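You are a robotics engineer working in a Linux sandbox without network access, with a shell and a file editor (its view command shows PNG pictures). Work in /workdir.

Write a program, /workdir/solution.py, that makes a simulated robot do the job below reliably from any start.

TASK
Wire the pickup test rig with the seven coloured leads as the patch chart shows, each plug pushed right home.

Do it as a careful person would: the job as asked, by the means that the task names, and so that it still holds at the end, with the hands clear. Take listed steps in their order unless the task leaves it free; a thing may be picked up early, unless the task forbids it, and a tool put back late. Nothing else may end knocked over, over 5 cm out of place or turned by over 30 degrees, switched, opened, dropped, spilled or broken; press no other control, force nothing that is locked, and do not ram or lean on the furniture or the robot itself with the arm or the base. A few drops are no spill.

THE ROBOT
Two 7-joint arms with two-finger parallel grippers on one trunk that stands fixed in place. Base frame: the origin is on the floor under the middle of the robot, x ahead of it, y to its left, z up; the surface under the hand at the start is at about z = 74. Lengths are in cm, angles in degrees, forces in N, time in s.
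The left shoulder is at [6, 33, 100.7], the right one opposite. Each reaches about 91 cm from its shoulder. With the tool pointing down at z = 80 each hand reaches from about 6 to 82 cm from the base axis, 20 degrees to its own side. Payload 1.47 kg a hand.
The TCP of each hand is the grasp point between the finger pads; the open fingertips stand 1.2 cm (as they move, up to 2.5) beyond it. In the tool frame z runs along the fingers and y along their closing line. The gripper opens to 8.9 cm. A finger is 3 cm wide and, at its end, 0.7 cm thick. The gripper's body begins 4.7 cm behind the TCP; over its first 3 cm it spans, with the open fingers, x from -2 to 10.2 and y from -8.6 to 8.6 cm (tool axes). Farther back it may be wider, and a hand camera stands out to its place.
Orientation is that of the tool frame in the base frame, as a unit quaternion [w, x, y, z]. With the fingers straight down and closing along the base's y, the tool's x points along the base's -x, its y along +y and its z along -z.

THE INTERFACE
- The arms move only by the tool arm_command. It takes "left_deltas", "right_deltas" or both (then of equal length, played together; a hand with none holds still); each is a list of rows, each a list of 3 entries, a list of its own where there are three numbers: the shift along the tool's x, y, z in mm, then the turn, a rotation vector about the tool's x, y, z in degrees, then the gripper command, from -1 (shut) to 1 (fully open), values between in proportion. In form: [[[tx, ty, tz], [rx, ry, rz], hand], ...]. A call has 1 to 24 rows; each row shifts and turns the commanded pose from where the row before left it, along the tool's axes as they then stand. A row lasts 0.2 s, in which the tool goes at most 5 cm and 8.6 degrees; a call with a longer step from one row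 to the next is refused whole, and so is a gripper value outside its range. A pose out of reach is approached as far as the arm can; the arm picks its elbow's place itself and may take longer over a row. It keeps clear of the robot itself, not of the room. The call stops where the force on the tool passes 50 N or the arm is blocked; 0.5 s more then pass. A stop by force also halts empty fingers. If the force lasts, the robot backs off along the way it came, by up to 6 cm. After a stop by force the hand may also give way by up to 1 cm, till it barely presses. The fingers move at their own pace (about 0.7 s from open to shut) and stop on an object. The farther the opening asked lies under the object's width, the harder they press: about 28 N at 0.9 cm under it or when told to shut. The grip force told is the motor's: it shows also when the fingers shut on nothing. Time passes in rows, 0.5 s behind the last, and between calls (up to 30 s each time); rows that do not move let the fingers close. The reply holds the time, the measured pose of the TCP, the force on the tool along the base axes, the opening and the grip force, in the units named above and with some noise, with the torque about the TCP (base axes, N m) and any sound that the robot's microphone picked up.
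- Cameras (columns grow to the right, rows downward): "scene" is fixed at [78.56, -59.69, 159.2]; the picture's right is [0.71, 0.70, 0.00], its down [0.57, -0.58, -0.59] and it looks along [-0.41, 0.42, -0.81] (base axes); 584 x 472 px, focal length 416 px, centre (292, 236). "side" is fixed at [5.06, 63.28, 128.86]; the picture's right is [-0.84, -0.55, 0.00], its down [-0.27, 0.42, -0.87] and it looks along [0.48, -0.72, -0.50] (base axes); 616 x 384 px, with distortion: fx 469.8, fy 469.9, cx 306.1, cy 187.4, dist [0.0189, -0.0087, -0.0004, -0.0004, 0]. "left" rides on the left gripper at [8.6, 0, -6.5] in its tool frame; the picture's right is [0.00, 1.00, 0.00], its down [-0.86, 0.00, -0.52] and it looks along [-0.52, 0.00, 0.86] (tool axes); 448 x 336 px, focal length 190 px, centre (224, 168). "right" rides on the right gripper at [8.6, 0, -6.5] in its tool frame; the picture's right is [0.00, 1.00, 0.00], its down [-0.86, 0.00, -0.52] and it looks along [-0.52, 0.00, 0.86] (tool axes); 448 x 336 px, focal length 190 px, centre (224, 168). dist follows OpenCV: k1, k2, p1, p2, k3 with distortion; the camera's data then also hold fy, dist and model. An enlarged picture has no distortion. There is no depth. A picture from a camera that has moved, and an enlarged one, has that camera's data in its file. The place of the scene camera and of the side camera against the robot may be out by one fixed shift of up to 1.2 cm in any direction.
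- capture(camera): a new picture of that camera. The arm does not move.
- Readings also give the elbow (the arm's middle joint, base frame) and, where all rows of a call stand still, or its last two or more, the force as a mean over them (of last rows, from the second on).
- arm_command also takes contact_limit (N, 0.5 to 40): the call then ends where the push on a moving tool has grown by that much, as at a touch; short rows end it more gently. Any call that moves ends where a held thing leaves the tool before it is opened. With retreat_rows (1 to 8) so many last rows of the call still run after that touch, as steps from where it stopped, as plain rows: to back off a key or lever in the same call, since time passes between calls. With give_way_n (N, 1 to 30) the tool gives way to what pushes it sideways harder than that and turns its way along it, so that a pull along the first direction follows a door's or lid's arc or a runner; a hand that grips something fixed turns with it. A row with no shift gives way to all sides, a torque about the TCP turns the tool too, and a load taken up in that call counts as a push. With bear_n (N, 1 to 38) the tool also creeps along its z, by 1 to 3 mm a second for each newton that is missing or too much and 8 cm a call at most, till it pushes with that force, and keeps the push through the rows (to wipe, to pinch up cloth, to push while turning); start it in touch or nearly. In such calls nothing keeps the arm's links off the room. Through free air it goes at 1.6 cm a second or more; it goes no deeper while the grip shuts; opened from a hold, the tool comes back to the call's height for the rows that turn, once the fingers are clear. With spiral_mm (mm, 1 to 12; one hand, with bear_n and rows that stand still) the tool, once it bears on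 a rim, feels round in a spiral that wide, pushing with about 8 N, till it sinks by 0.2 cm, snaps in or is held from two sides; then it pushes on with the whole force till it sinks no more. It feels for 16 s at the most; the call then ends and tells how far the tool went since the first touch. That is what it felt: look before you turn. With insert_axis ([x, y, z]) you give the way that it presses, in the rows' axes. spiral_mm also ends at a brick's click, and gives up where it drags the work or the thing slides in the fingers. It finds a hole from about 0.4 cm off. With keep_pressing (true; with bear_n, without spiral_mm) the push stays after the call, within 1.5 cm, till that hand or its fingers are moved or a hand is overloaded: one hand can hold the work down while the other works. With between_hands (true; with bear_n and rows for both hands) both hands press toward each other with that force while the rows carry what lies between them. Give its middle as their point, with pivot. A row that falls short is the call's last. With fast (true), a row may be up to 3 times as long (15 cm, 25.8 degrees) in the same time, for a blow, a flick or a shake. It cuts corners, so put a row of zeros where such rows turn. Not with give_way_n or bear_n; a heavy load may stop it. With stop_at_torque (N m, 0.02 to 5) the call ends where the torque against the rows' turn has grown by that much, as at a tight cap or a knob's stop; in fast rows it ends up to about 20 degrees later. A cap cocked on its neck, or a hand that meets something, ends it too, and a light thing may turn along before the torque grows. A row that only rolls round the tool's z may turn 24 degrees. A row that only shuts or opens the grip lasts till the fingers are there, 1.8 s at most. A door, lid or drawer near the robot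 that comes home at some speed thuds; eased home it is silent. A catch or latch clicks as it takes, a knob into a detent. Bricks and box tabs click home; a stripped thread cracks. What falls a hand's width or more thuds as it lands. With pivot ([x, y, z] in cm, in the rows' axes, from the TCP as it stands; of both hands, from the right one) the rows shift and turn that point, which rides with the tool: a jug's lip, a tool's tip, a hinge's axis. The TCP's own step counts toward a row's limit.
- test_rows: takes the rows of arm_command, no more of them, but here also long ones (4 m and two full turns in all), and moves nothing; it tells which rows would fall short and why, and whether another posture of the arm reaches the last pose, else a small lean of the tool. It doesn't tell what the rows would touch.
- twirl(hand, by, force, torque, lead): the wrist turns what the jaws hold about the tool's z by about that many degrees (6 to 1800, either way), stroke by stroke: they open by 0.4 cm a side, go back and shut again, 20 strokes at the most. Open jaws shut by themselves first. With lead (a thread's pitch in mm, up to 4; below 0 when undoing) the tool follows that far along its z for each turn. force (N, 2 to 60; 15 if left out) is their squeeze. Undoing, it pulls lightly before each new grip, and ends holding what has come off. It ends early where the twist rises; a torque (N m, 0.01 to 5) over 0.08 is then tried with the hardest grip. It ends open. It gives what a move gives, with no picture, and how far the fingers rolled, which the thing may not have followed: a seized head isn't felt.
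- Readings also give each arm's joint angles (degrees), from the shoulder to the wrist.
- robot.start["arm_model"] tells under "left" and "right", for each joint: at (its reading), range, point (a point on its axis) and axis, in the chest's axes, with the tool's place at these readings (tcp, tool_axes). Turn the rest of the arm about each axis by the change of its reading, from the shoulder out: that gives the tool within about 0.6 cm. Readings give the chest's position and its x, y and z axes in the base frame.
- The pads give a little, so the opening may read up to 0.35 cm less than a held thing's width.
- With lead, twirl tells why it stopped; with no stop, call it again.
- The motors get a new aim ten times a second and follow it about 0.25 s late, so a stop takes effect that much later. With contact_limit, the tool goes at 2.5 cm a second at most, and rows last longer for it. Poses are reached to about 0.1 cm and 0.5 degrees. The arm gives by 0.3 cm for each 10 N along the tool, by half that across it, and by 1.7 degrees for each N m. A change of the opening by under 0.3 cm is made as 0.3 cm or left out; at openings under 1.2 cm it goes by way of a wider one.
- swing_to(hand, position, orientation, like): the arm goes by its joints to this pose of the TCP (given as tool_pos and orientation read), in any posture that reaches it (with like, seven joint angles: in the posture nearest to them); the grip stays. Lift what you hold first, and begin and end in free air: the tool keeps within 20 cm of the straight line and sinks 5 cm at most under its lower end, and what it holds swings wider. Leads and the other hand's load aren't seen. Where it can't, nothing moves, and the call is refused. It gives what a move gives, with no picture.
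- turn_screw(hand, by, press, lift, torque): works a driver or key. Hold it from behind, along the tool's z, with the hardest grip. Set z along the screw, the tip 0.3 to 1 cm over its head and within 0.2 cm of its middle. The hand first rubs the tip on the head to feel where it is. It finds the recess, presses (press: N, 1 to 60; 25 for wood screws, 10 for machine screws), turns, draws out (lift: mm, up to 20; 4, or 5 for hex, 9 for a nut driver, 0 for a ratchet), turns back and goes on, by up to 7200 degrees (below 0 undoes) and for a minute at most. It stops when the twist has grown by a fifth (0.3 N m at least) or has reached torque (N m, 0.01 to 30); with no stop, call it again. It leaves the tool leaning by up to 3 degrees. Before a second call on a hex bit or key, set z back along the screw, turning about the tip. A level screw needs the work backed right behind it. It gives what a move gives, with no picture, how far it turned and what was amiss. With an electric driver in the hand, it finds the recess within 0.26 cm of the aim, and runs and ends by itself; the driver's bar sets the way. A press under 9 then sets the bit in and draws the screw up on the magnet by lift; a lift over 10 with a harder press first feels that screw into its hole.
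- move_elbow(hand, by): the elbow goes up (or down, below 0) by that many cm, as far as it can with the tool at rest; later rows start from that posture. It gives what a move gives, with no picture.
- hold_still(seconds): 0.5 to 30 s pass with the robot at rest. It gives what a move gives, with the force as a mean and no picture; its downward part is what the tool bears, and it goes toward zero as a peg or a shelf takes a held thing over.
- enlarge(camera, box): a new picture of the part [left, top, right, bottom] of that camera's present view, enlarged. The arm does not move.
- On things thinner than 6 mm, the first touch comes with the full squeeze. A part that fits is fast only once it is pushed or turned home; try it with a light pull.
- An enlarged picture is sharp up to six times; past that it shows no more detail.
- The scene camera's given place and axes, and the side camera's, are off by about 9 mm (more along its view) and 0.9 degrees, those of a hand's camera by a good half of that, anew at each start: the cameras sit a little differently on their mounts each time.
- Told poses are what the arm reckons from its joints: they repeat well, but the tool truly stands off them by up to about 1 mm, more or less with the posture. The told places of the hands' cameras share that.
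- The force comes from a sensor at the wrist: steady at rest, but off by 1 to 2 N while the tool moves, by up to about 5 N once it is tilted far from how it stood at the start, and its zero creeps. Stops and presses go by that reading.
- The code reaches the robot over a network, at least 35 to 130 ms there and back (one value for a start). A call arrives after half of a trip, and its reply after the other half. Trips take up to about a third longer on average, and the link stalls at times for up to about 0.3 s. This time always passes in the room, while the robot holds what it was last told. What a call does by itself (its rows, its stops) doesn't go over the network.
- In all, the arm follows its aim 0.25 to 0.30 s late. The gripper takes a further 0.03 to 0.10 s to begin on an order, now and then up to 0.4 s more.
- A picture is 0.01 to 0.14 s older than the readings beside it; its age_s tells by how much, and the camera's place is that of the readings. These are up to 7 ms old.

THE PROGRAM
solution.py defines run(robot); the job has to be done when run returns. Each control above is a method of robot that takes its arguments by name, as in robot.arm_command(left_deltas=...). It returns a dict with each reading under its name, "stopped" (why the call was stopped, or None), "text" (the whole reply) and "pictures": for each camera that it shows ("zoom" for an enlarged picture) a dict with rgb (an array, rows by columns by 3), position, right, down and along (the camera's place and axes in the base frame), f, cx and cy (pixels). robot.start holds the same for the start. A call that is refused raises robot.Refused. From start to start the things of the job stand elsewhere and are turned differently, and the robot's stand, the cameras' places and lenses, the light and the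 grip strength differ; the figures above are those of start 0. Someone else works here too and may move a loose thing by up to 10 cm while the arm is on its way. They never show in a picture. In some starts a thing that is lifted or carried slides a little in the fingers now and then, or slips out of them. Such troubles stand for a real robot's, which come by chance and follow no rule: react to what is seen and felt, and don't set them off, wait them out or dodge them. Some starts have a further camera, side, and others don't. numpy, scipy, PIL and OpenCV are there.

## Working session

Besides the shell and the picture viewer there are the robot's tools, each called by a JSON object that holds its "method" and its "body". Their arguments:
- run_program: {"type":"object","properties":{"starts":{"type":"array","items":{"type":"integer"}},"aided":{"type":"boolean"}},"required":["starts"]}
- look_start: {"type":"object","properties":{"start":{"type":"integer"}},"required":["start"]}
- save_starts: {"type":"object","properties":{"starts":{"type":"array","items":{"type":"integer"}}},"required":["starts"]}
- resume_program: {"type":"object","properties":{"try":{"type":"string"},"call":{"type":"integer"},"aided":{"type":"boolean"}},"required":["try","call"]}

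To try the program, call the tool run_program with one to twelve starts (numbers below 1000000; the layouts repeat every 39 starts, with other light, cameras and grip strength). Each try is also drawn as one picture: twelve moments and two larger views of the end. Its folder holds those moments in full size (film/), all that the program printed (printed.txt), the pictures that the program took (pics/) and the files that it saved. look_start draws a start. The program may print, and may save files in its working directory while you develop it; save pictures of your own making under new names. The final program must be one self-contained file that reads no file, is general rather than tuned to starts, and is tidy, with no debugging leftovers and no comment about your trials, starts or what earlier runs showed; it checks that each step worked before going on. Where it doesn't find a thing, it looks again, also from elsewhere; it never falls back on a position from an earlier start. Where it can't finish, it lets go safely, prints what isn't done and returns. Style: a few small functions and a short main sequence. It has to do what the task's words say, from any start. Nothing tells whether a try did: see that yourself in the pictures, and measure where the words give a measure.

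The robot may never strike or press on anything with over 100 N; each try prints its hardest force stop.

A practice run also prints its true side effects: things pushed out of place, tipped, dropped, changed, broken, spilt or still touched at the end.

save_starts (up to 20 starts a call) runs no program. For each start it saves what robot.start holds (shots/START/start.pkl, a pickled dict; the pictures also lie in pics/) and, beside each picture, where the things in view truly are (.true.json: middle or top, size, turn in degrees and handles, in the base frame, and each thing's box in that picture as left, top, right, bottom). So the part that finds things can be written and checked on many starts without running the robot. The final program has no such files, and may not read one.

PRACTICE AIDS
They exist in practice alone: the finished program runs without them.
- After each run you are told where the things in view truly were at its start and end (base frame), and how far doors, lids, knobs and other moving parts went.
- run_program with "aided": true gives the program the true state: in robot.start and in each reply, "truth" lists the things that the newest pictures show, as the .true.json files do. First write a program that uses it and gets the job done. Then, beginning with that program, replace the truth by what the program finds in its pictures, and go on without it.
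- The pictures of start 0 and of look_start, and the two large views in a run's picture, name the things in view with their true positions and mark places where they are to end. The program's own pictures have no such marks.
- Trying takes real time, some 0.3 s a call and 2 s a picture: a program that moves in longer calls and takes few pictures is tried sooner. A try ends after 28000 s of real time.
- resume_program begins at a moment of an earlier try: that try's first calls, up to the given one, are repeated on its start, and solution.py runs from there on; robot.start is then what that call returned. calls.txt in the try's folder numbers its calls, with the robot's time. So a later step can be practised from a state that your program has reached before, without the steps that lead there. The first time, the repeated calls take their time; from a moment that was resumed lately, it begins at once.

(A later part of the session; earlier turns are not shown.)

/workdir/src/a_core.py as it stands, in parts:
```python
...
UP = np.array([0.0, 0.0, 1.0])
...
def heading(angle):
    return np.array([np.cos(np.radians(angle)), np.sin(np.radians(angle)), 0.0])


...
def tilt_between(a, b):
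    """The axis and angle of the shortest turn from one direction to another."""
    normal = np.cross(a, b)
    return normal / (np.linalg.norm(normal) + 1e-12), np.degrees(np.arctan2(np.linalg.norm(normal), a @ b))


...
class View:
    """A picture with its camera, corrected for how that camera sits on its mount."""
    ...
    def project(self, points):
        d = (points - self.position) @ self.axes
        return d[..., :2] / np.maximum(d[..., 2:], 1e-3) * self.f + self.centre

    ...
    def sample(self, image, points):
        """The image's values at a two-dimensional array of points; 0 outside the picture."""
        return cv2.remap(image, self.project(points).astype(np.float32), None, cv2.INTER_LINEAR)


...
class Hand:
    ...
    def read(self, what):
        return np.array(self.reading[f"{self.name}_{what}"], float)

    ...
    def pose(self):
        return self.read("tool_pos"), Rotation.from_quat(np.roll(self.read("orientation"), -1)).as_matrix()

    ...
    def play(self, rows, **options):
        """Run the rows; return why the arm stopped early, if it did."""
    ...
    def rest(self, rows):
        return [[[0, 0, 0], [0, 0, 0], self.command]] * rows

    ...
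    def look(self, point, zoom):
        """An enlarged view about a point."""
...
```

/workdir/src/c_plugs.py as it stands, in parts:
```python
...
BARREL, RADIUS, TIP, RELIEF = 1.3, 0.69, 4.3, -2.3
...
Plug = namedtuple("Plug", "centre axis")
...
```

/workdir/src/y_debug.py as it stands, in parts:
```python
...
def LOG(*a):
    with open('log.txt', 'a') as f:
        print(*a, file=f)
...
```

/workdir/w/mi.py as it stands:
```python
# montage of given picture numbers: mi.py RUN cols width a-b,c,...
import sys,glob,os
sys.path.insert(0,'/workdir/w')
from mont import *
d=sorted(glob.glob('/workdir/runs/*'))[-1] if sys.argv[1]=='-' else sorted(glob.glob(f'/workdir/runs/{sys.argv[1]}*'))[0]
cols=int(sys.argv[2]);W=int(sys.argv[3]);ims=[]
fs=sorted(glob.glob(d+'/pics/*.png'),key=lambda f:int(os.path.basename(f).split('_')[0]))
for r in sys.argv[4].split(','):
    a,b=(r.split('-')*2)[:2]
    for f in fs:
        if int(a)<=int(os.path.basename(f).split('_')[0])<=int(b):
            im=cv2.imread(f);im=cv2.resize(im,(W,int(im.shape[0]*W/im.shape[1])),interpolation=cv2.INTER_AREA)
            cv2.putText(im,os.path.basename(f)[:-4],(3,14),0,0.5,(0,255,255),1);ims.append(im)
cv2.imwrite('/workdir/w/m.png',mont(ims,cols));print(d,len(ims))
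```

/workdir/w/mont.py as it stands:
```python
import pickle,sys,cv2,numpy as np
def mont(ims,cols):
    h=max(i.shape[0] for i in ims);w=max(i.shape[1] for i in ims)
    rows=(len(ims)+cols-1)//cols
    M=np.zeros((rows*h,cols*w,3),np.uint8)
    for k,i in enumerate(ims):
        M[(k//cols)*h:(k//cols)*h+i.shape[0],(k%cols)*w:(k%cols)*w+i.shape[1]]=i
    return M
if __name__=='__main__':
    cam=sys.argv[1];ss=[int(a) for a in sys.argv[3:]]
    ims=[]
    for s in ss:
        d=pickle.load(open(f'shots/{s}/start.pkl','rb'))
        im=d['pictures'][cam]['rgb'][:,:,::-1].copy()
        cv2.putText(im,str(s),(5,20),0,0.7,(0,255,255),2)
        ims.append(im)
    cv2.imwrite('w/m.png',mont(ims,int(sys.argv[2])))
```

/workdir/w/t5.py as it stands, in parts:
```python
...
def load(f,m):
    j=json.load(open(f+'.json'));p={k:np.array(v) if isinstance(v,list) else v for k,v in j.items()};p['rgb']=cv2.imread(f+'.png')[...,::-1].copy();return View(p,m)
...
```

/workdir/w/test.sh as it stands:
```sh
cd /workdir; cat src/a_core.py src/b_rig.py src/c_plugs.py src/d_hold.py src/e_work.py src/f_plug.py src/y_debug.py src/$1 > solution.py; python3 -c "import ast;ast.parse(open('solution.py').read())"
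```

View /workdir/w/m.png

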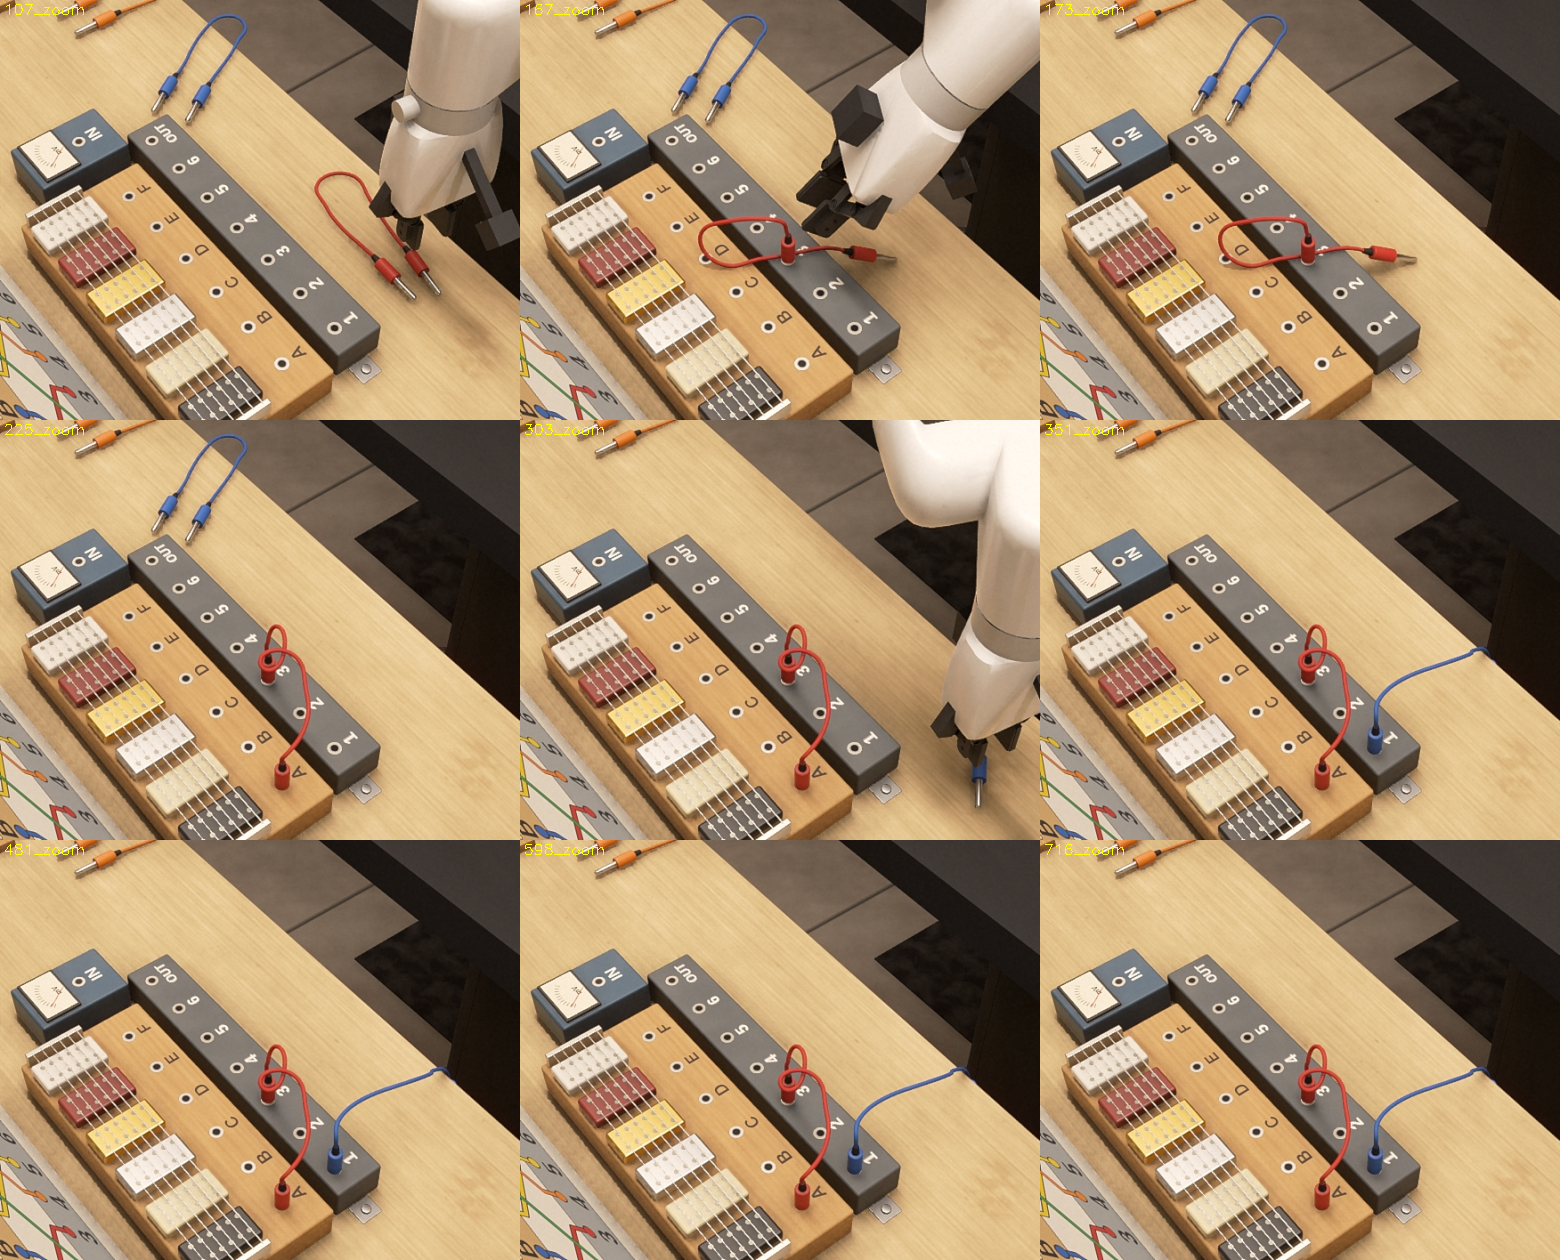

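```bash
cd /workdir && grep -n -i bear runs/024_start21/calls.txt | cut -c1-260 | head -12; sed -n 148,158p runs/024_start21/calls.txt | cut -c1-300; cat src/z_t3.py src/z_t4.py
```

```text
148 239.8 s test_rows
149 242.6 s arm_command
150 242.8 s enlarge
151 242.9 s test_rows
152 246.4 s arm_command
153 246.6 s enlarge
154 248.7 s arm_command
155 252.0 s swing_to
156 252.1 s test_rows
157 253.2 s arm_command
158 258.7 s arm_command

def rock(hand, point, angle, force, turns=2):
    p, R = hand.pose
    spins = [turn(heading(a), angle) for a in range(0, 360 * turns, 45)] + [np.eye(3)]
    rows = hand.rows([(point + r @ (p - point), r @ R) for r in spins])
    return hand.play(rows + hand.rest(2), bear_n=force, insert_axis=(-UP @ R).tolist())

def run(robot):
    hand = Hand(robot, 'right'); hand.command = -1.0
    held = Plug(np.array([-0.03, 0, 2.3]), np.array([.574, 0, .819]))
    def tip():
        P, A = hand.pose
        return P + A @ (held.centre + TIP * held.axis)
    mouth = np.r_[tip()[:2], 77.89]
    LOG(tip() - mouth)
    hand.look(mouth + 2 * UP, 2.5)
    hand.play(hand.rest(2), bear_n=18, spiral_mm=2, insert_axis=held.axis.tolist())
    LOG(tip() - mouth)
    P, A = hand.pose
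    top = P + A @ held.centre + UP * BARREL
    hand.open_to(GAP - 0.5)
    pose = (top + UP * (SKIN + 0.6) - A @ [1.0, 0, 2.1], A)
    hand.follow([shifted(hand.pose, UP * (pose[0] - hand.pose[0])[2]), pose], step=1)
    hand.look(mouth + 2 * UP, 2.5)
    LOG(hand.read('force'))
    hand.open_to(0)
    LOG(hand.read('force'), hand.pose[0] - pose[0])
    zero = np.array([1.3, -1.2, -1.5])
    for force in (12, 18, 18, 18, 18):
        t = hand.reading['t']
        side = (hand.read('force') - zero) * [1, 1, 0]
        s = hand.play(hand.rows([shifted(hand.pose, 0.025 * side)], step=0.06) + hand.rest(4), bear_n=force, insert_axis=(-UP @ hand.pose[1]).tolist())
        LOG(s, round(hand.reading['t'] - t, 1), hand.pose[0] + A @ [1.0, 0, 2.1] - mouth, hand.read('force'), hand.read('finger_gap'), hand.reading.get('heard'))
        if snapped(hand): break
    hand.look(mouth + 2 * UP, 2.5)

def rock(hand, point, angle, force, turns=2):
    p, R = hand.pose
    spins = [turn(heading(a), angle) for a in range(0, 360 * turns, 45)] + [np.eye(3)]
    rows = hand.rows([(point + r @ (p - point), r @ R) for r in spins])
    return hand.play(rows + hand.rest(2), bear_n=force, insert_axis=(-UP @ R).tolist())

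def run(robot):
    hand = Hand(robot, 'right'); hand.command = -1.0
    held = Plug(np.array([-0.03, 0, 2.3]), np.array([.574, 0, .819]))
    def tip():
        P, A = hand.pose
        return P + A @ (held.centre + TIP * held.axis)
    mouth = np.r_[tip()[:2], 77.89]
    LOG(tip() - mouth)
    hand.look(mouth + 2 * UP, 2.5)
    zero = np.array([1.3, -1.2, -1.5])
    for force in (10, 15, 15, 15, 15):
        t = hand.reading['t']
        side = (hand.read('force') - zero) * [1, 1, 0]
        s = hand.play(hand.rows([shifted(hand.pose, 0.02 * side)], step=0.06) + hand.rest(4), bear_n=force, insert_axis=(-UP @ hand.pose[1]).tolist())
        LOG(s, round(hand.reading['t'] - t, 1), tip() - mouth, hand.read('force'), hand.read('finger_gap'), hand.reading.get('heard'))
        if snapped(hand): break
    hand.look(mouth + 2 * UP, 2.5)
```

```bash
cd /workdir && sed -n 118,147p runs/024_start21/calls.txt | tr '\n' ';'; ls runs/024_start21/pics/*.png | sed 's/.*\///' | sort -n | head -40 | tr '\n' ' '; ls runs/024_start21; python3 - <<'E'
import json
print(json.load(open('/workdir/shots/21/pics/000_scene.true.json')) if 0 else '')
E
ls shots/21 shots/21/pics
```

```text
118 178.3 s arm_command;119 179.8 s arm_command;120 181.8 s arm_command;121 183.3 s arm_command;122 186.5 s arm_command;123 189.6 s arm_command;124 192.7 s arm_command;125 195.8 s arm_command;126 197.3 s arm_command;127 199.6 s arm_command;128 201.1 s arm_command;129 202.1 s arm_command;130 205.2 s arm_command;131 208.3 s arm_command;132 211.4 s arm_command;133 214.5 s arm_command;134 217.6 s arm_command;135 220.7 s arm_command;136 222.9 s arm_command;137 225.2 s arm_command;138 225.3 s enlarge;139 226.2 s arm_command;140 227.9 s arm_command;141 229.7 s arm_command;142 232.4 s swing_to;143 232.6 s enlarge;144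 232.7 s test_rows;145 238.2 s arm_command;146 239.5 s arm_command;147 239.6 s enlarge;000_left.png 000_right.png 000_scene.png 000_side.png 010_zoom.png 018_zoom.png 021_zoom.png 025_zoom.png 028_zoom.png 032_zoom.png 040_zoom.png 043_zoom.png 047_zoom.png 050_zoom.png 054_zoom.png 060_zoom.png 064_zoom.png 070_zoom.png 074_zoom.png 078_zoom.png 084_zoom.png 092_zoom.png 107_zoom.png 114_zoom.png 118_zoom.png 121_zoom.png 130_zoom.png 138_zoom.png 140_zoom.png 167_zoom.png 173_zoom.png 177_zoom.png 180_zoom.png 184_zoom.png 193_zoom.png 200_zoom.png 205_zoom.png 225_zoom.png 228_zoom.png 232_zoom.png calls.txt
film
film.png
log.txt
pics
printed.txt
solution.py

shots/21:
pics
start.pkl

shots/21/pics:
000_left.json
000_left.png
000_left.true.json
000_right.json
000_right.png
000_right.true.json
000_scene.json
000_scene.png
000_scene.true.json
000_side.json
000_side.png
000_side.true.json
```

```bash
cd /workdir && cat > src/z_t3.py <<'E'

def run(robot):
    hand = Hand(robot, 'right'); hand.command = -1.0
    held = Plug(np.array([-0.52, 0, 2.65]), np.array([.574, 0, .819]))
    def tip():
        P, A = hand.pose
        return P + A @ (held.centre + TIP * held.axis)
    mouth = np.r_[tip()[:2], 77.85]
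    LOG(tip() - mouth, hand.read('force'))
    axes = hand.pose[1]
    def report(tag, s, t):
        LOG(tag, s, round(hand.reading['t'] - t, 1), tip() - mouth, hand.read('force'), hand.read('moment'), hand.read('finger_gap'), hand.reading.get('heard'), tilt_between(hand.pose[1] @ held.axis, -UP)[1].round(1))
    for force in (12, 16, 16, 18, 18):
        t = hand.reading['t']
        try:
            s = hand.play(hand.rest(10), bear_n=force, insert_axis=(-UP @ axes).tolist(), give_way_n=1.5)
        except robot.Refused as e:
            LOG('refused', e); break
        report(force, s, t)
        LOG(hand.reading['text'][:300])
        if 'snap' in hand.sounds: return
    for i in range(8):
        t = hand.reading['t']
        s = hand.play([[(-UP @ hand.pose[1] * 1.0).tolist(), [0, 0, 0], -1]] * 5 + hand.rest(3), give_way_n=1.5)
        report('gw', s, t)
        if 'snap' in hand.sounds or hand.read('force')[2] > 24: return
E
sh w/test.sh z_t3.py
```

```text
(no output)
```

{"method": "resume_program", "body": {"try": "024_start21", "call": 121}}

```text
start 21: the program ran to its end; ended at 215 s after 13 calls; force stops 0; side effects: tr red lead a is still touched; tr red lead is still touched; picture: runs/025_start21/film.png
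truly, at the start (base frame, cm): green patch lead middle [39.7, 42.7, 74.3]; green plug middle [49.3, 40.0, 74.7], turned -118.0 degrees; green plug middle [47.3, 36.3, 74.7], turned -118.0 degrees; red patch lead middle [36.4, 29.5, 74.3]; red plug middle [46.2, 31.0, 74.7], turned -94.0 degrees; red plug middle [46.0, 26.8, 74.7], turned -94.0 degrees; white patch lead middle [71.6, 44.0, 74.3]; white plug middle [61.7, 44.4, 74.7], turned 99.0 degrees; white plug middle [62.4, 40.3, 74.7], turned 99.0 degrees; purple patch lead middle [68.8, 30.9, 74.3]; purple plug middle [59.6, 34.7, 74.7], turned 79.0 degrees; purple plug middle [58.8, 30.6, 74.7], turned 79.0 degrees; blue patch lead middle [36.8, -22.4, 74.3]; blue plug middle [44.1, -15.6, 74.7], turned -59.0 degrees; blue plug middle [46.2, -19.2, 74.7], turned -59.0 degrees; orange patch lead middle [36.0, -36.4, 74.2]
truly, at the end (base frame, cm): green patch lead middle [39.7, 42.7, 74.3]; green plug middle [49.3, 40.0, 74.7], turned -118.0 degrees; green plug middle [47.3, 36.3, 74.7], turned -118.0 degrees; red patch lead middle [55.0, 7.0, 80.3]; red plug middle [53.0, 8.7, 78.4], turned 64.0 degrees; red plug middle [45.3, 12.2, 75.8], turned 11.0 degrees; white patch lead middle [71.6, 44.0, 74.3]; white plug middle [61.7, 44.4, 74.7], turned 99.0 degrees; white plug middle [62.4, 40.3, 74.7], turned 99.0 degrees; purple patch lead middle [68.8, 30.9, 74.3]; purple plug middle [59.6, 34.7, 74.7], turned 79.0 degrees; purple plug middle [58.8, 30.6, 74.7], turned 79.0 degrees; blue patch lead middle [36.8, -22.4, 74.3]; blue plug middle [44.1, -15.6, 74.7], turned -59.0 degrees; blue plug middle [46.2, -19.2, 74.7], turned -59.0 degrees; orange patch lead middle [36.0, -36.4, 74.2]
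```

```bash
cd /workdir && cut -c1-330 runs/025_start21/log.txt
```

```text
[0.   0.   0.61] [ 0.2 -0.1  0.4]
12 None 2.7 [-0.01  0.06 -1.9 ] [-1.2 -0.7  7.4] [-0.07 -0.02 -0.04] 1.4 None 0.4
t: 186.0
left_tool_pos: [37.98, 51.0, 111.02]
left_orientation: [0.0, 1.0, 0.0, 0.001]
left_force: [-0.1, 0.0, -0.4]
left_mean force: [-0.04, 0.04, -0.21]
left_moment: [-0.01, -0.01, 0.0]
left_finger_gap: 2.76
left_finger_force: 0.0
left_joint angles: [26.7, -30.6, -40.7, 113.4, -19.3, 90.6, -10.0]

16 None 2.7 [ 0.02  0.06 -2.17] [-0.3 -0.1 14.9] [-0.11 -0.15 -0.03] 1.4 None 1.4
t: 188.7
left_tool_pos: [37.97, 51.0, 111.03]
left_orientation: [0.0, 1.0, 0.0, 0.001]
left_force: [0.1, 0.1, -0.1]
left_mean force: [-0.05, 0.04, -0.22]
left_moment: [-0.02, 0.03, 0.0]
left_finger_gap: 2.76
left_finger_force: 0.0
left_joint angles: [26.7, -30.6, -40.7, 113.4, -19.3, 90.6, -10.0]
le
16 None 2.7 [-0.02  0.01 -2.87] [-0.5 -0.6 15.5] [-0.17 -0.1  -0.04] 1.4 None 1.3
t: 191.4
left_tool_pos: [37.97, 51.0, 111.03]
left_orientation: [0.0, 1.0, 0.0, 0.001]
left_force: [-0.2, 0.1, -0.3]
left_mean force: [-0.06, 0.07, -0.14]
left_moment: [-0.02, -0.02, 0.0]
left_finger_gap: 2.76
left_finger_force: 0.0
left_joint angles: [26.7, -30.6, -40.7, 113.4, -19.3, 90.6, -10.0]

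18 None 2.7 [ 0.03  0.05 -2.9 ] [-0.4 -0.3 18.2] [-0.19 -0.2  -0.03] 1.4 None 1.6
t: 194.1
left_tool_pos: [37.97, 51.0, 111.03]
left_orientation: [0.0, 1.0, 0.0, 0.001]
left_force: [-0.1, 0.1, -0.4]
left_mean force: [-0.07, 0.09, -0.13]
left_moment: [-0.01, -0.01, 0.0]
left_finger_gap: 2.76
left_finger_force: 0.1
left_joint angles: [26.7, -30.6, -40.7, 113.4, -19.3, 90.6, -10.0]

18 None 2.7 [ 0.03  0.05 -2.91] [-0.3 -0.1 18.1] [-0.21 -0.19 -0.04] 1.4 None 1.6
t: 196.8
left_tool_pos: [37.97, 51.0, 111.03]
left_orientation: [0.0, 1.0, 0.0, 0.001]
left_force: [-0.2, 0.0, -0.3]
left_mean force: [-0.08, 0.09, -0.11]
left_moment: [0.01, -0.03, 0.0]
left_finger_gap: 2.76
left_finger_force: 0.3
left_joint angles: [26.7, -30.6, -40.7, 113.4, -19.3, 90.6, -10.0]
l
gw None 2.3 [ 0.01  0.04 -2.94] [ 0.9  0.8 19. ] [-0.17 -0.21 -0.02] 1.4 None 1.6
gw None 2.2 [-0.01  0.02 -2.95] [ 4.9  3.5 18.2] [-0.08 -0.29  0.03] 1.4 None 1.8
gw None 2.3 [ 0.01  0.01 -2.96] [ 7.4  5.9 19.6] [ 0.   -0.23  0.13] 1.4 None 2.0
gw None 2.3 [ 0.03  0.03 -2.96] [ 8.3  6.7 20.6] [-0.04 -0.34  0.13] 1.4 None 2.2
gw None 2.3 [ 0.04  0.04 -2.95] [10.3  8.6 22. ] [-0.1  -0.35  0.14] 1.4 None 2.4
gw None 2.3 [ 0.04  0.04 -2.96] [11.5  9.5 22.9] [-0.1  -0.37  0.14] 1.4 None 2.5
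gw None 2.3 [ 0.04  0.07 -2.96] [14.4 12.1 22.6] [-0.07 -0.39  0.21] 1.4 None 2.6
gw None 2.3 [ 0.06  0.08 -2.97] [16.6 14.3 23.9] [-0.09 -0.43  0.26] 1.4 None 2.8
```

```bash
cd /workdir && python3 - <<'E'
import re
s=open('src/z_t3.py').read()
s=s.replace("(12, 16, 16, 18, 18)","(14, 17, 20, 22, 24, 26, 28)").replace("        LOG(hand.reading['text'][:300])\n","        hand.look(mouth + 2 * UP, 3) if force in (17, 22, 28) else 0\n")
s=s[:s.index("    for i in range(8)")]
open('src/z_t3.py','w').write(s)
E
sh w/test.sh z_t3.py
```

```text
(no output)
```

{"method": "resume_program", "body": {"try": "024_start21", "call": 121}}

```text
start 21: the program ran to its end; ended at 203 s after 10 calls; force stops 0; side effects: tr red lead a is still touched; tr red lead is still touched; picture: runs/026_start21/film.png
truly, at the start (base frame, cm): green patch lead middle [39.7, 42.7, 74.3]; green plug middle [49.3, 40.0, 74.7], turned -118.0 degrees; green plug middle [47.3, 36.3, 74.7], turned -118.0 degrees; red patch lead middle [36.4, 29.5, 74.3]; red plug middle [46.2, 31.0, 74.7], turned -94.0 degrees; red plug middle [46.0, 26.8, 74.7], turned -94.0 degrees; white patch lead middle [71.6, 44.0, 74.3]; white plug middle [61.7, 44.4, 74.7], turned 99.0 degrees; white plug middle [62.4, 40.3, 74.7], turned 99.0 degrees; purple patch lead middle [68.8, 30.9, 74.3]; purple plug middle [59.6, 34.7, 74.7], turned 79.0 degrees; purple plug middle [58.8, 30.6, 74.7], turned 79.0 degrees; blue patch lead middle [36.8, -22.4, 74.3]; blue plug middle [44.1, -15.6, 74.7], turned -59.0 degrees; blue plug middle [46.2, -19.2, 74.7], turned -59.0 degrees; orange patch lead middle [36.0, -36.4, 74.2]
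truly, at the end (base frame, cm): green patch lead middle [39.7, 42.7, 74.3]; green plug middle [49.3, 40.0, 74.7], turned -118.0 degrees; green plug middle [47.3, 36.3, 74.7], turned -118.0 degrees; red patch lead middle [55.0, 7.0, 80.3]; red plug middle [53.0, 8.7, 78.3], turned 64.0 degrees; red plug middle [45.3, 12.2, 75.8], turned 13.0 degrees; white patch lead middle [71.6, 44.0, 74.3]; white plug middle [61.7, 44.4, 74.7], turned 99.0 degrees; white plug middle [62.4, 40.3, 74.7], turned 99.0 degrees; purple patch lead middle [68.8, 30.9, 74.3]; purple plug middle [59.6, 34.7, 74.7], turned 79.0 degrees; purple plug middle [58.8, 30.6, 74.7], turned 79.0 degrees; blue patch lead middle [36.8, -22.4, 74.3]; blue plug middle [44.1, -15.6, 74.7], turned -59.0 degrees; blue plug middle [46.2, -19.2, 74.7], turned -59.0 degrees; orange patch lead middle [36.0, -36.4, 74.2]
```

```bash
cd /workdir && cut -c1-330 runs/026_start21/log.txt; python3 w/mi.py - 3 500 0-100
```

```text
[0.   0.   0.61] [ 0.2 -0.1  0.4]
14 None 2.7 [ 0.    0.07 -1.99] [-2.5 -1.9 10.6] [-0.18  0.   -0.08] 1.4 None 0.6
17 None 2.7 [-0.02  0.05 -2.86] [-1.  -0.7 14.2] [-0.16 -0.08 -0.04] 1.4 None 1.4
20 None 2.8 [ 0.02  0.06 -2.89] [-1.  -0.5 19.6] [-0.24 -0.2  -0.04] 1.4 None 1.8
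22 None 2.7 [ 0.02  0.08 -2.92] [-1.5 -1.1 22.6] [-0.27 -0.2  -0.06] 1.4 None 1.8
24 None 2.9 [ 0.03  0.08 -2.94] [-0.9 -0.5 23.2] [-0.25 -0.23 -0.04] 1.4 None 1.9
26 None 2.6 [ 0.04  0.11 -2.96] [-0.7 -0.3 25.9] [-0.28 -0.21 -0.06] 1.4 None 2.0
28 None 2.7 [ 0.07  0.09 -2.97] [-0.1  0.2 26.8] [-0.29 -0.22 -0.05] 1.4 None 2.2Traceback (most recent call last):
  File "/workdir/w/mi.py", line 14, in <module>
    cv2.imwrite('/workdir/w/m.png',mont(ims,cols));print(d,len(ims))
                                   ~~~~^^^^^^^^^^
  File "/workdir/w/mont.py", line 3, in mont
    h=max(i.shape[0] for i in ims);w=max(i.shape[1] for i in ims)
ValueError: max() iterable argument is empty
```

```bash
cd /workdir && ls runs/026_start21/pics; python3 w/mi.py - 3 600 0-1000; grep -h -A30 -m1 '"things"\|plug' shots/21/pics/000_scene.true.json | head -60
```

```text
151_zoom.json
151_zoom.png
155_zoom.json
155_zoom.png
160_zoom.json
160_zoom.png
/workdir/runs/026_start21 3
{"time_s": 0.0, "things": [{"name": "green patch lead", "centre": [39.7, 42.7, 74.3], "corners": [[34.4, 43.3, 74.2], [44.6, 37.8, 74.7], [46.6, 41.5, 74.7], [35.9, 46.5, 74.2]], "top_z": 74.7, "box": [406, 301, 463, 328]}, {"name": "green plug", "centre": [49.3, 40.0, 74.7], "size": [1.4, 1.4, 6.6], "yaw": -118.0, "tilt": 90, "foot_top_z": [74.0, 75.4], "box": [383, 325, 413, 334]}, {"name": "green plug", "centre": [47.3, 36.3, 74.7], "size": [1.4, 1.4, 6.6], "yaw": -118.0, "tilt": 90, "foot_top_z": [74.0, 75.4], "box": [377, 308, 406, 316]}, {"name": "red patch lead", "centre": [36.4, 29.5, 74.3], "corners": [[31.1, 28.3, 74.1], [42.9, 27.0, 74.7], [43.1, 31.2, 74.7], [31.6, 31.9, 74.1]], "top_z": 74.7, "box": [377, 259, 424, 286]}, {"name": "red plug", "centre": [46.2, 31.0, 74.7], "size": [1.4, 1.4, 6.6], "yaw": -94.0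, "tilt": 90, "foot_top_z": [74.0, 75.4], "box": [366, 285, 389, 301]}, {"name": "red plug", "centre": [46.0, 26.8, 74.7], "size": [1.4, 1.4, 6.6], "yaw": -94.0, "tilt": 90, "foot_top_z": [74.0, 75.4], "box": [354, 272, 377, 287]}, {"name": "white patch lead", "centre": [71.6, 44.0, 74.3], "corners": [[64.8, 44.9, 74.7], [65.5, 40.8, 74.7], [76.9, 43.3, 74.2], [76.1, 46.6, 74.2]], "top_z": 74.7, "box": [306, 380, 360, 443]}, {"name": "white plug", "centre": [61.7, 44.4, 74.7], "size": [1.4, 1.4, 6.6], "yaw": 99.0, "tilt": 90, "foot_top_z": [74.0, 75.4], "box": [359, 370, 380, 396]}, {"name": "white plug", "centre": [62.4, 40.3, 74.7], "size": [1.4, 1.4, 6.6], "yaw": 99.0, "tilt": 90, "foot_top_z": [74.0, 75.4], "box": [342, 356, 364, 381]}, {"name": "purple patch lead", "centre": [68.8, 30.9, 74.3], "corners": [[61.9, 30.0, 74.7], [73.4, 28.6, 74.2], [74.0, 31.8, 74.2], [62.7, 34.1, 74.7]], "top_z": 74.7, "box": [274, 329, 331, 373]}, {"name": "purple plug", "centre": [59.6, 34.7, 74.7], "size": [1.4, 1.4, 6.6], "yaw": 79.0, "tilt": 90, "foot_top_z": [74.0, 75.4], "box": [331, 332, 358, 347]}, {"name": "purple plug", "centre": [58.8, 30.6, 74.7], "size": [1.4, 1.4, 6.6], "yaw": 79.0, "tilt": 90, "foot_top_z": [74.0, 75.4], "box": [321, 316, 348, 331]}, {"name": "blue patch lead", "centre": [36.8, -22.4, 74.3], "corners": [[31.4, -23.7, 74.1], [32.8, -26.3, 74.2], [43.6, -20.8, 74.7], [41.4, -17.2, 74.7]], "top_z": 74.7, "box": [257, 138, 285, 165]}, {"name": "blue plug", "centre": [44.1, -15.6, 74.7], "size": [1.4, 1.4, 6.6], "yaw": -59.0, "tilt": 90, "foot_top_z": [74.0, 75.4], "box": [260, 165, 271, 182]}, {"name": "blue plug", "centre": [46.2, -19.2, 74.7], "size": [1.4, 1.4, 6.6], "yaw": -59.0, "tilt": 90, "foot_top_z": [74.0, 75.4], "box": [247, 162, 258, 178]}, {"name":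 "orange patch lead", "centre": [36.0, -36.4, 74.2], "corners": [[30.9, -34.9, 74.1], [30.7, -38.2, 74.1], [42.7, -38.4, 74.7], [42.6, -34.2, 74.7]], "top_z": 74.7, "box": [227, 116, 264, 137]}]}
```

View /workdir/w/m.png

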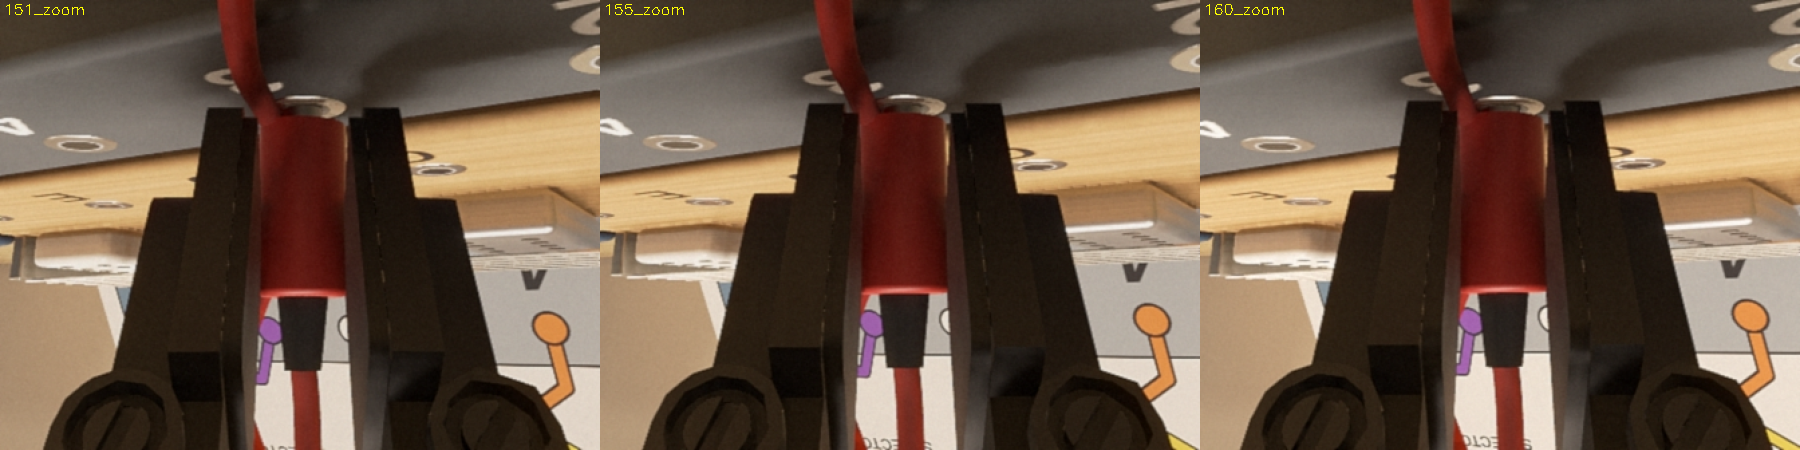

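```bash
cd /workdir && cat src/z_collect.py; python3 - <<'E'
import pickle,glob,cv2,numpy as np,sys
sys.path.insert(0,'w')
from mont import *
ims=[]
for f in sorted(glob.glob('runs/00[89]*/d.pkl')):
    d=pickle.load(open(f,'rb'))
    c=d.get('chart')
    if c is None: print(f,'none');continue
    if not isinstance(c,list): c=[c]
    print(f,len(c),c[0]['rgb'].shape,c[0]['f'],np.round(c[0]['position'],1),np.round(c[0]['along'],2),d['rigright'] if not hasattr(d['rigright'],'origin') else d['rigright'].origin)
    for p in c[:1]: ims.append(cv2.resize(p['rgb'][...,::-1],(450,338)))
cv2.imwrite('w/m.png',mont(ims,4))
E
```

```text
import pickle
def run(robot):
    L,R=Hand(robot,'left'),Hand(robot,'right');D={}
    def vis(h,pose,tag):
        s=h.move(*pose);e=np.linalg.norm(h.pose[0]-pose[0])
        if s or e>.3:print(tag,h.name,s,round(e,1),h.read('joint angles'))
    def park(h):
        h.move(np.r_[h.pose[0][:2],113]);vis(h,camera_pose(np.array([38,h.side*52,77.8]),45,h.side*10),'park')
    park(L);park(R)
    vis(R,camera_pose(np.array([42,-5,77.8]),44),'wide')
    v=R.look_wide();D['wide']=v.picture
    rig=spot_rig(v,77.8)
    for h in (R,L):
        c=rig.at([3,-17,0]);views=[]
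        for d,az,sl in[(32,0,(0,0)),(27,-50*h.side,(0,-.15*h.side)),(36,0,(.4,0)),(28,35*h.side,(.1,-.3*h.side)),(30,-25*h.side,(.05,-.5*h.side))]:
            vis(h,camera_pose(c,d,az,sl),'cal');views.append(h.look(c,1.6))
        D['cal'+h.name]=[v.picture for v in views]
        try:
            h.mount,rg=fit_mount(views,rig);D['mount'+h.name]=h.mount;D['rig'+h.name]=np.r_[rg.origin,rg.yaw]
            if h is R:rig=rg
        except Setback as e:print(e)
        if h is R:
            t=rig.at([24,-15,8]);vis(h,camera_pose(t,42,0,(1.3,0)),'chart');D['chart']=h.look(t,1.7).picture
        D['home'+h.name]=[]
        t=rig.at([3,16 if h is L else -46,-3])
        for sl in((.05,-.25*h.side),(.3,.2*h.side)):
            vis(h,camera_pose(t,38,0,sl),'home');D['home'+h.name].append(h.look_wide().picture)
        park(h)
    pickle.dump(D,open('d.pkl','wb'))
runs/008_start0/d.pkl 1 (336, 448, 3) 323.0 [ 33.8 -11.5 111.5] [ 0.79  0.   -0.61] [42.91622426  3.51545199 77.82579309  0.26018087]
runs/008_start24/d.pkl 1 (336, 448, 3) 323.0 [ 48.8 -16.  111.5] [ 0.79  0.   -0.61] [ 5.79926351e+01 -1.05973550e+00  7.78558923e+01 -4.20764986e-02]
runs/009_start1/d.pkl 1 (336, 448, 3) 323.0 [ 43.7 -11.4 111.6] [ 0.79  0.   -0.61] [ 5.29863766e+01  3.62613780e+00  7.78928118e+01 -5.58781749e-03]
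runs/009_start10/d.pkl 1 (336, 448, 3) 323.1 [ 43.6  -1.  111.5] [ 0.79  0.   -0.61] [5.29118828e+01 1.39150881e+01 7.78543915e+01 3.36560720e-02]
runs/009_start11/d.pkl 1 (336, 448, 3) 323.0 [ 32.   -2.2 110.1] [ 0.61  0.2  -0.77] [38.34926018 18.76073421 78.0108368  -0.8765039 ]
runs/009_start12/d.pkl 1 (336, 448, 3) 323.0 [ 43.9  -6.4 111.6] [ 0.79 -0.   -0.61] [53.11969936  8.66200708 77.88638898 -0.22202089]
runs/009_start14/d.pkl 1 (336, 448, 3) 323.0 [ 48.5 -11.2 111.5] [ 0.79  0.   -0.61] [57.85255807  3.75058312 77.87699963  0.24795552]
runs/009_start26/d.pkl 1 (336, 448, 3) 323.1 [ 49.2  -7.2 111.4] [ 0.77  0.03 -0.63] [57.9489227   8.64854365 77.84413392  0.21508997]
runs/009_start27/d.pkl 1 (336, 448, 3) 323.0 [ 34.  -16.2 111.7] [ 0.79  0.   -0.61] [43.14522095 -1.15333387 77.94896376 -0.26569038]
runs/009_start3/d.pkl 1 (336, 448, 3) 323.0 [ 43.6  -6.4 111.5] [ 0.8 -0.  -0.6] [53.12047592  8.80204321 77.84644337 -0.47449269]
runs/009_start4/d.pkl 1 (336, 448, 3) 323.0 [ 38.5  -1.2 111.6] [ 0.8   0.   -0.61] [48.01942491 13.85148881 78.02768547 -0.31655831]
runs/009_start5/d.pkl 1 (336, 448, 3) 323.1 [ 37.7  -3.5 109.6] [ 0.56  0.24 -0.8 ] [ 4.30242684e+01  1.86336426e+01  7.78233106e+01 -1.52078339e-02]
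```

View /workdir/w/m.png

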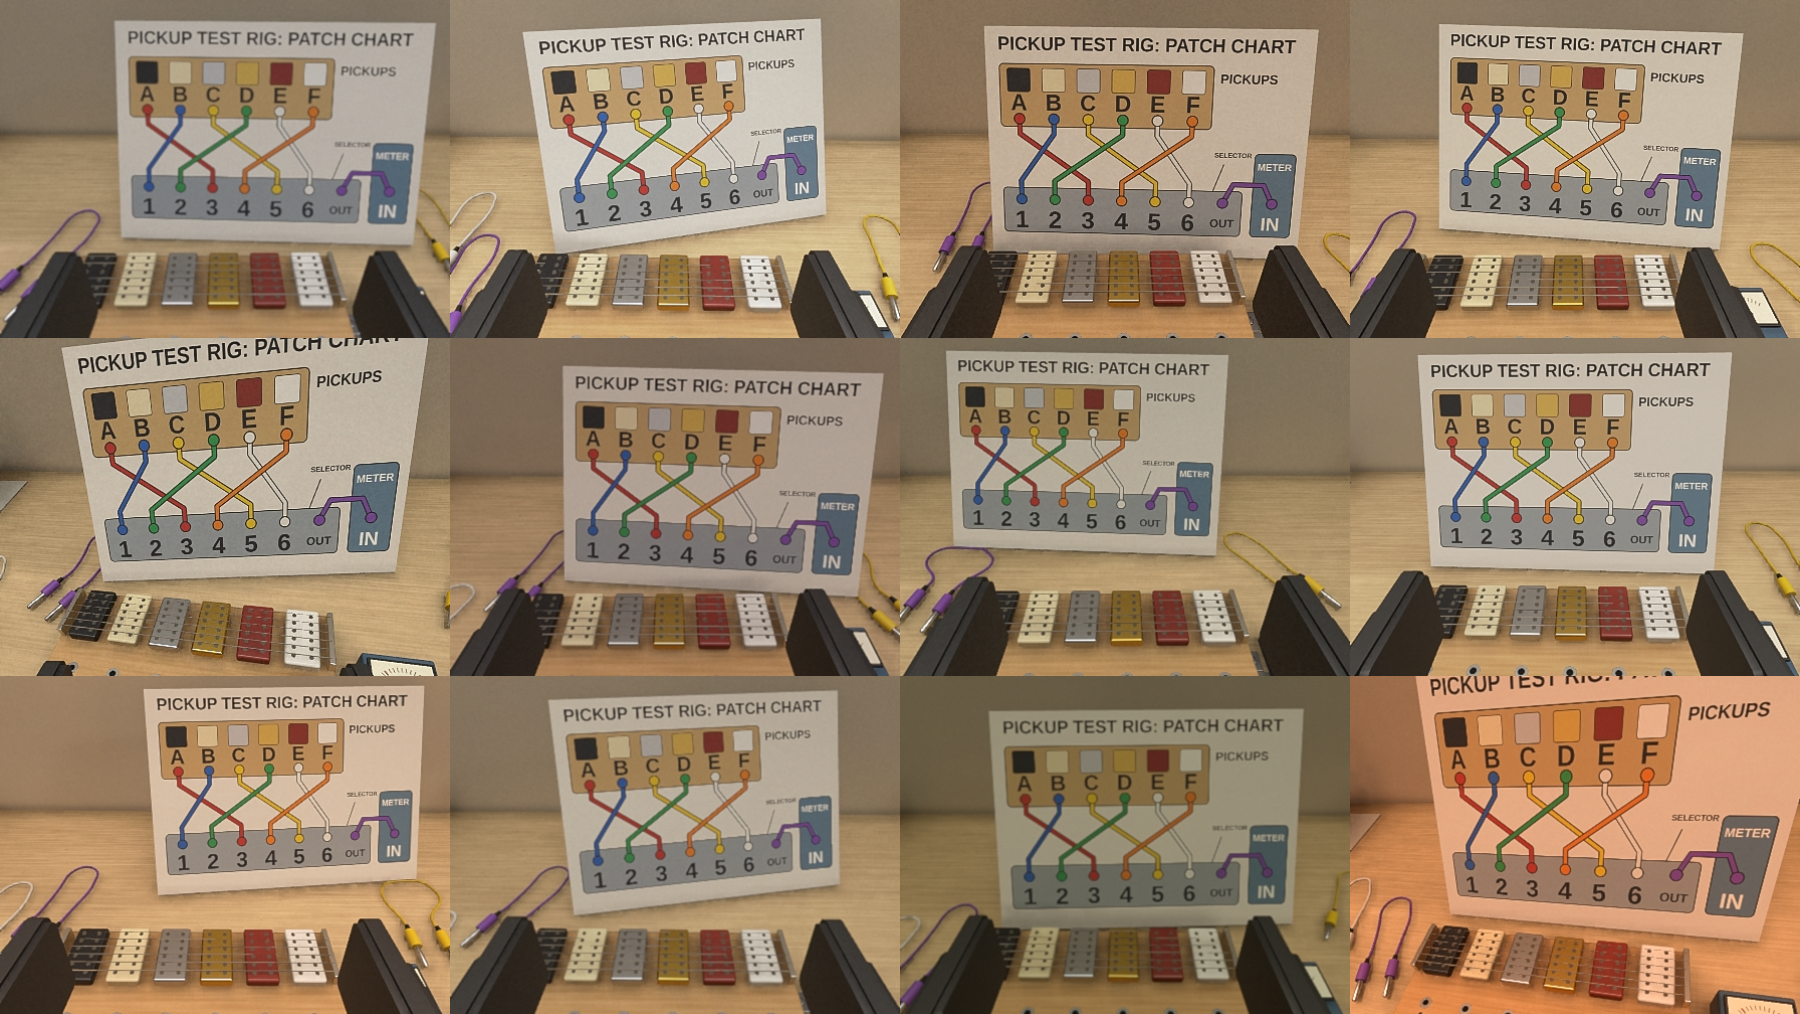

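```bash
cd /workdir && cat > w/ch0.py <<'E'
exec(open('w/off.py').read())
import pickle
D={f.split('/')[1]:pickle.load(open(f,'rb')) for f in sorted(glob.glob('runs/00[89]*/d.pkl'))}
# corners: TL,TR,BR,BL in tile pixels
C={'009_start3':[(549-450,699-676),(838-450,691-676),(839-450,884-676),(574-450,914-676)],
   '009_start14':[(946-900,351-338),(1228-900,355-338),(1215-900,555-338),(953-900,548-338)],
   '009_start27':[(144,689-676),(424,686-676),(416,877-676),(158,894-676)],
   '009_start26':[(1418-1350,355-338),(1732-1350,352-338),(1714-1350,573-338),(1430-1350,572-338)]}
def chart(x,lean,pts):
    X=-heading(x[2]+90); Y=heading(x[2])*np.sin(np.radians(lean))+UP*np.cos(np.radians(lean))
    return np.r_[x[:2],74.1]+pts[...,:1]*X+pts[...,1:]*Y
V={k:View(D[k]['chart'],D[k]['mountright']) for k in C}
def res(p):
    w,h,lean=p[:3];pts=np.array([[-w/2,h],[w/2,h],[w/2,0],[-w/2,0]])
    return np.concatenate([(V[k].project(chart(p[3+3*i:6+3*i],lean,pts))-np.array(C[k])*448/450).ravel() for i,k in enumerate(C)])
r=least_squares(res,np.r_[36,26,20,np.concatenate([np.r_[D[k]['rigright'][:2]+[24,-15],0] for k in C])])
print(r.x[:3],[r.x[3+3*i:6+3*i]-np.r_[D[k]['rigright'][:2],0] for i,k in enumerate(C)],np.abs(r.fun).max())
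u,v=np.meshgrid(np.arange(-20,20,0.04),np.arange(30,-2,-0.04))
k='009_start26';im=V[k].sample(V[k].rgb,chart(r.x[12:15],r.x[2],np.dstack([u,v])))[...,::-1].copy()
for a in range(-20,20,2): cv2.line(im,(int((a+20)/.04),0),(int((a+20)/.04),800),(255,0,0) if a%10 else (0,0,255),1)
for a in range(0,30,2): cv2.line(im,(0,int((30-a)/.04)),(1000,int((30-a)/.04)),(255,0,0) if a%10 else (0,0,255),1)
cv2.imwrite('w/m.png',im)
E
python3 w/ch0.py
```

```text
[42.4  30.47 30.2 ] [array([ 25.84, -21.13,   8.28]), array([28.03, -8.38, -2.39]), array([ 28.58, -26.79,   4.9 ]), array([ 22.84, -14.67,  -0.05])] 1.879454445695444
```

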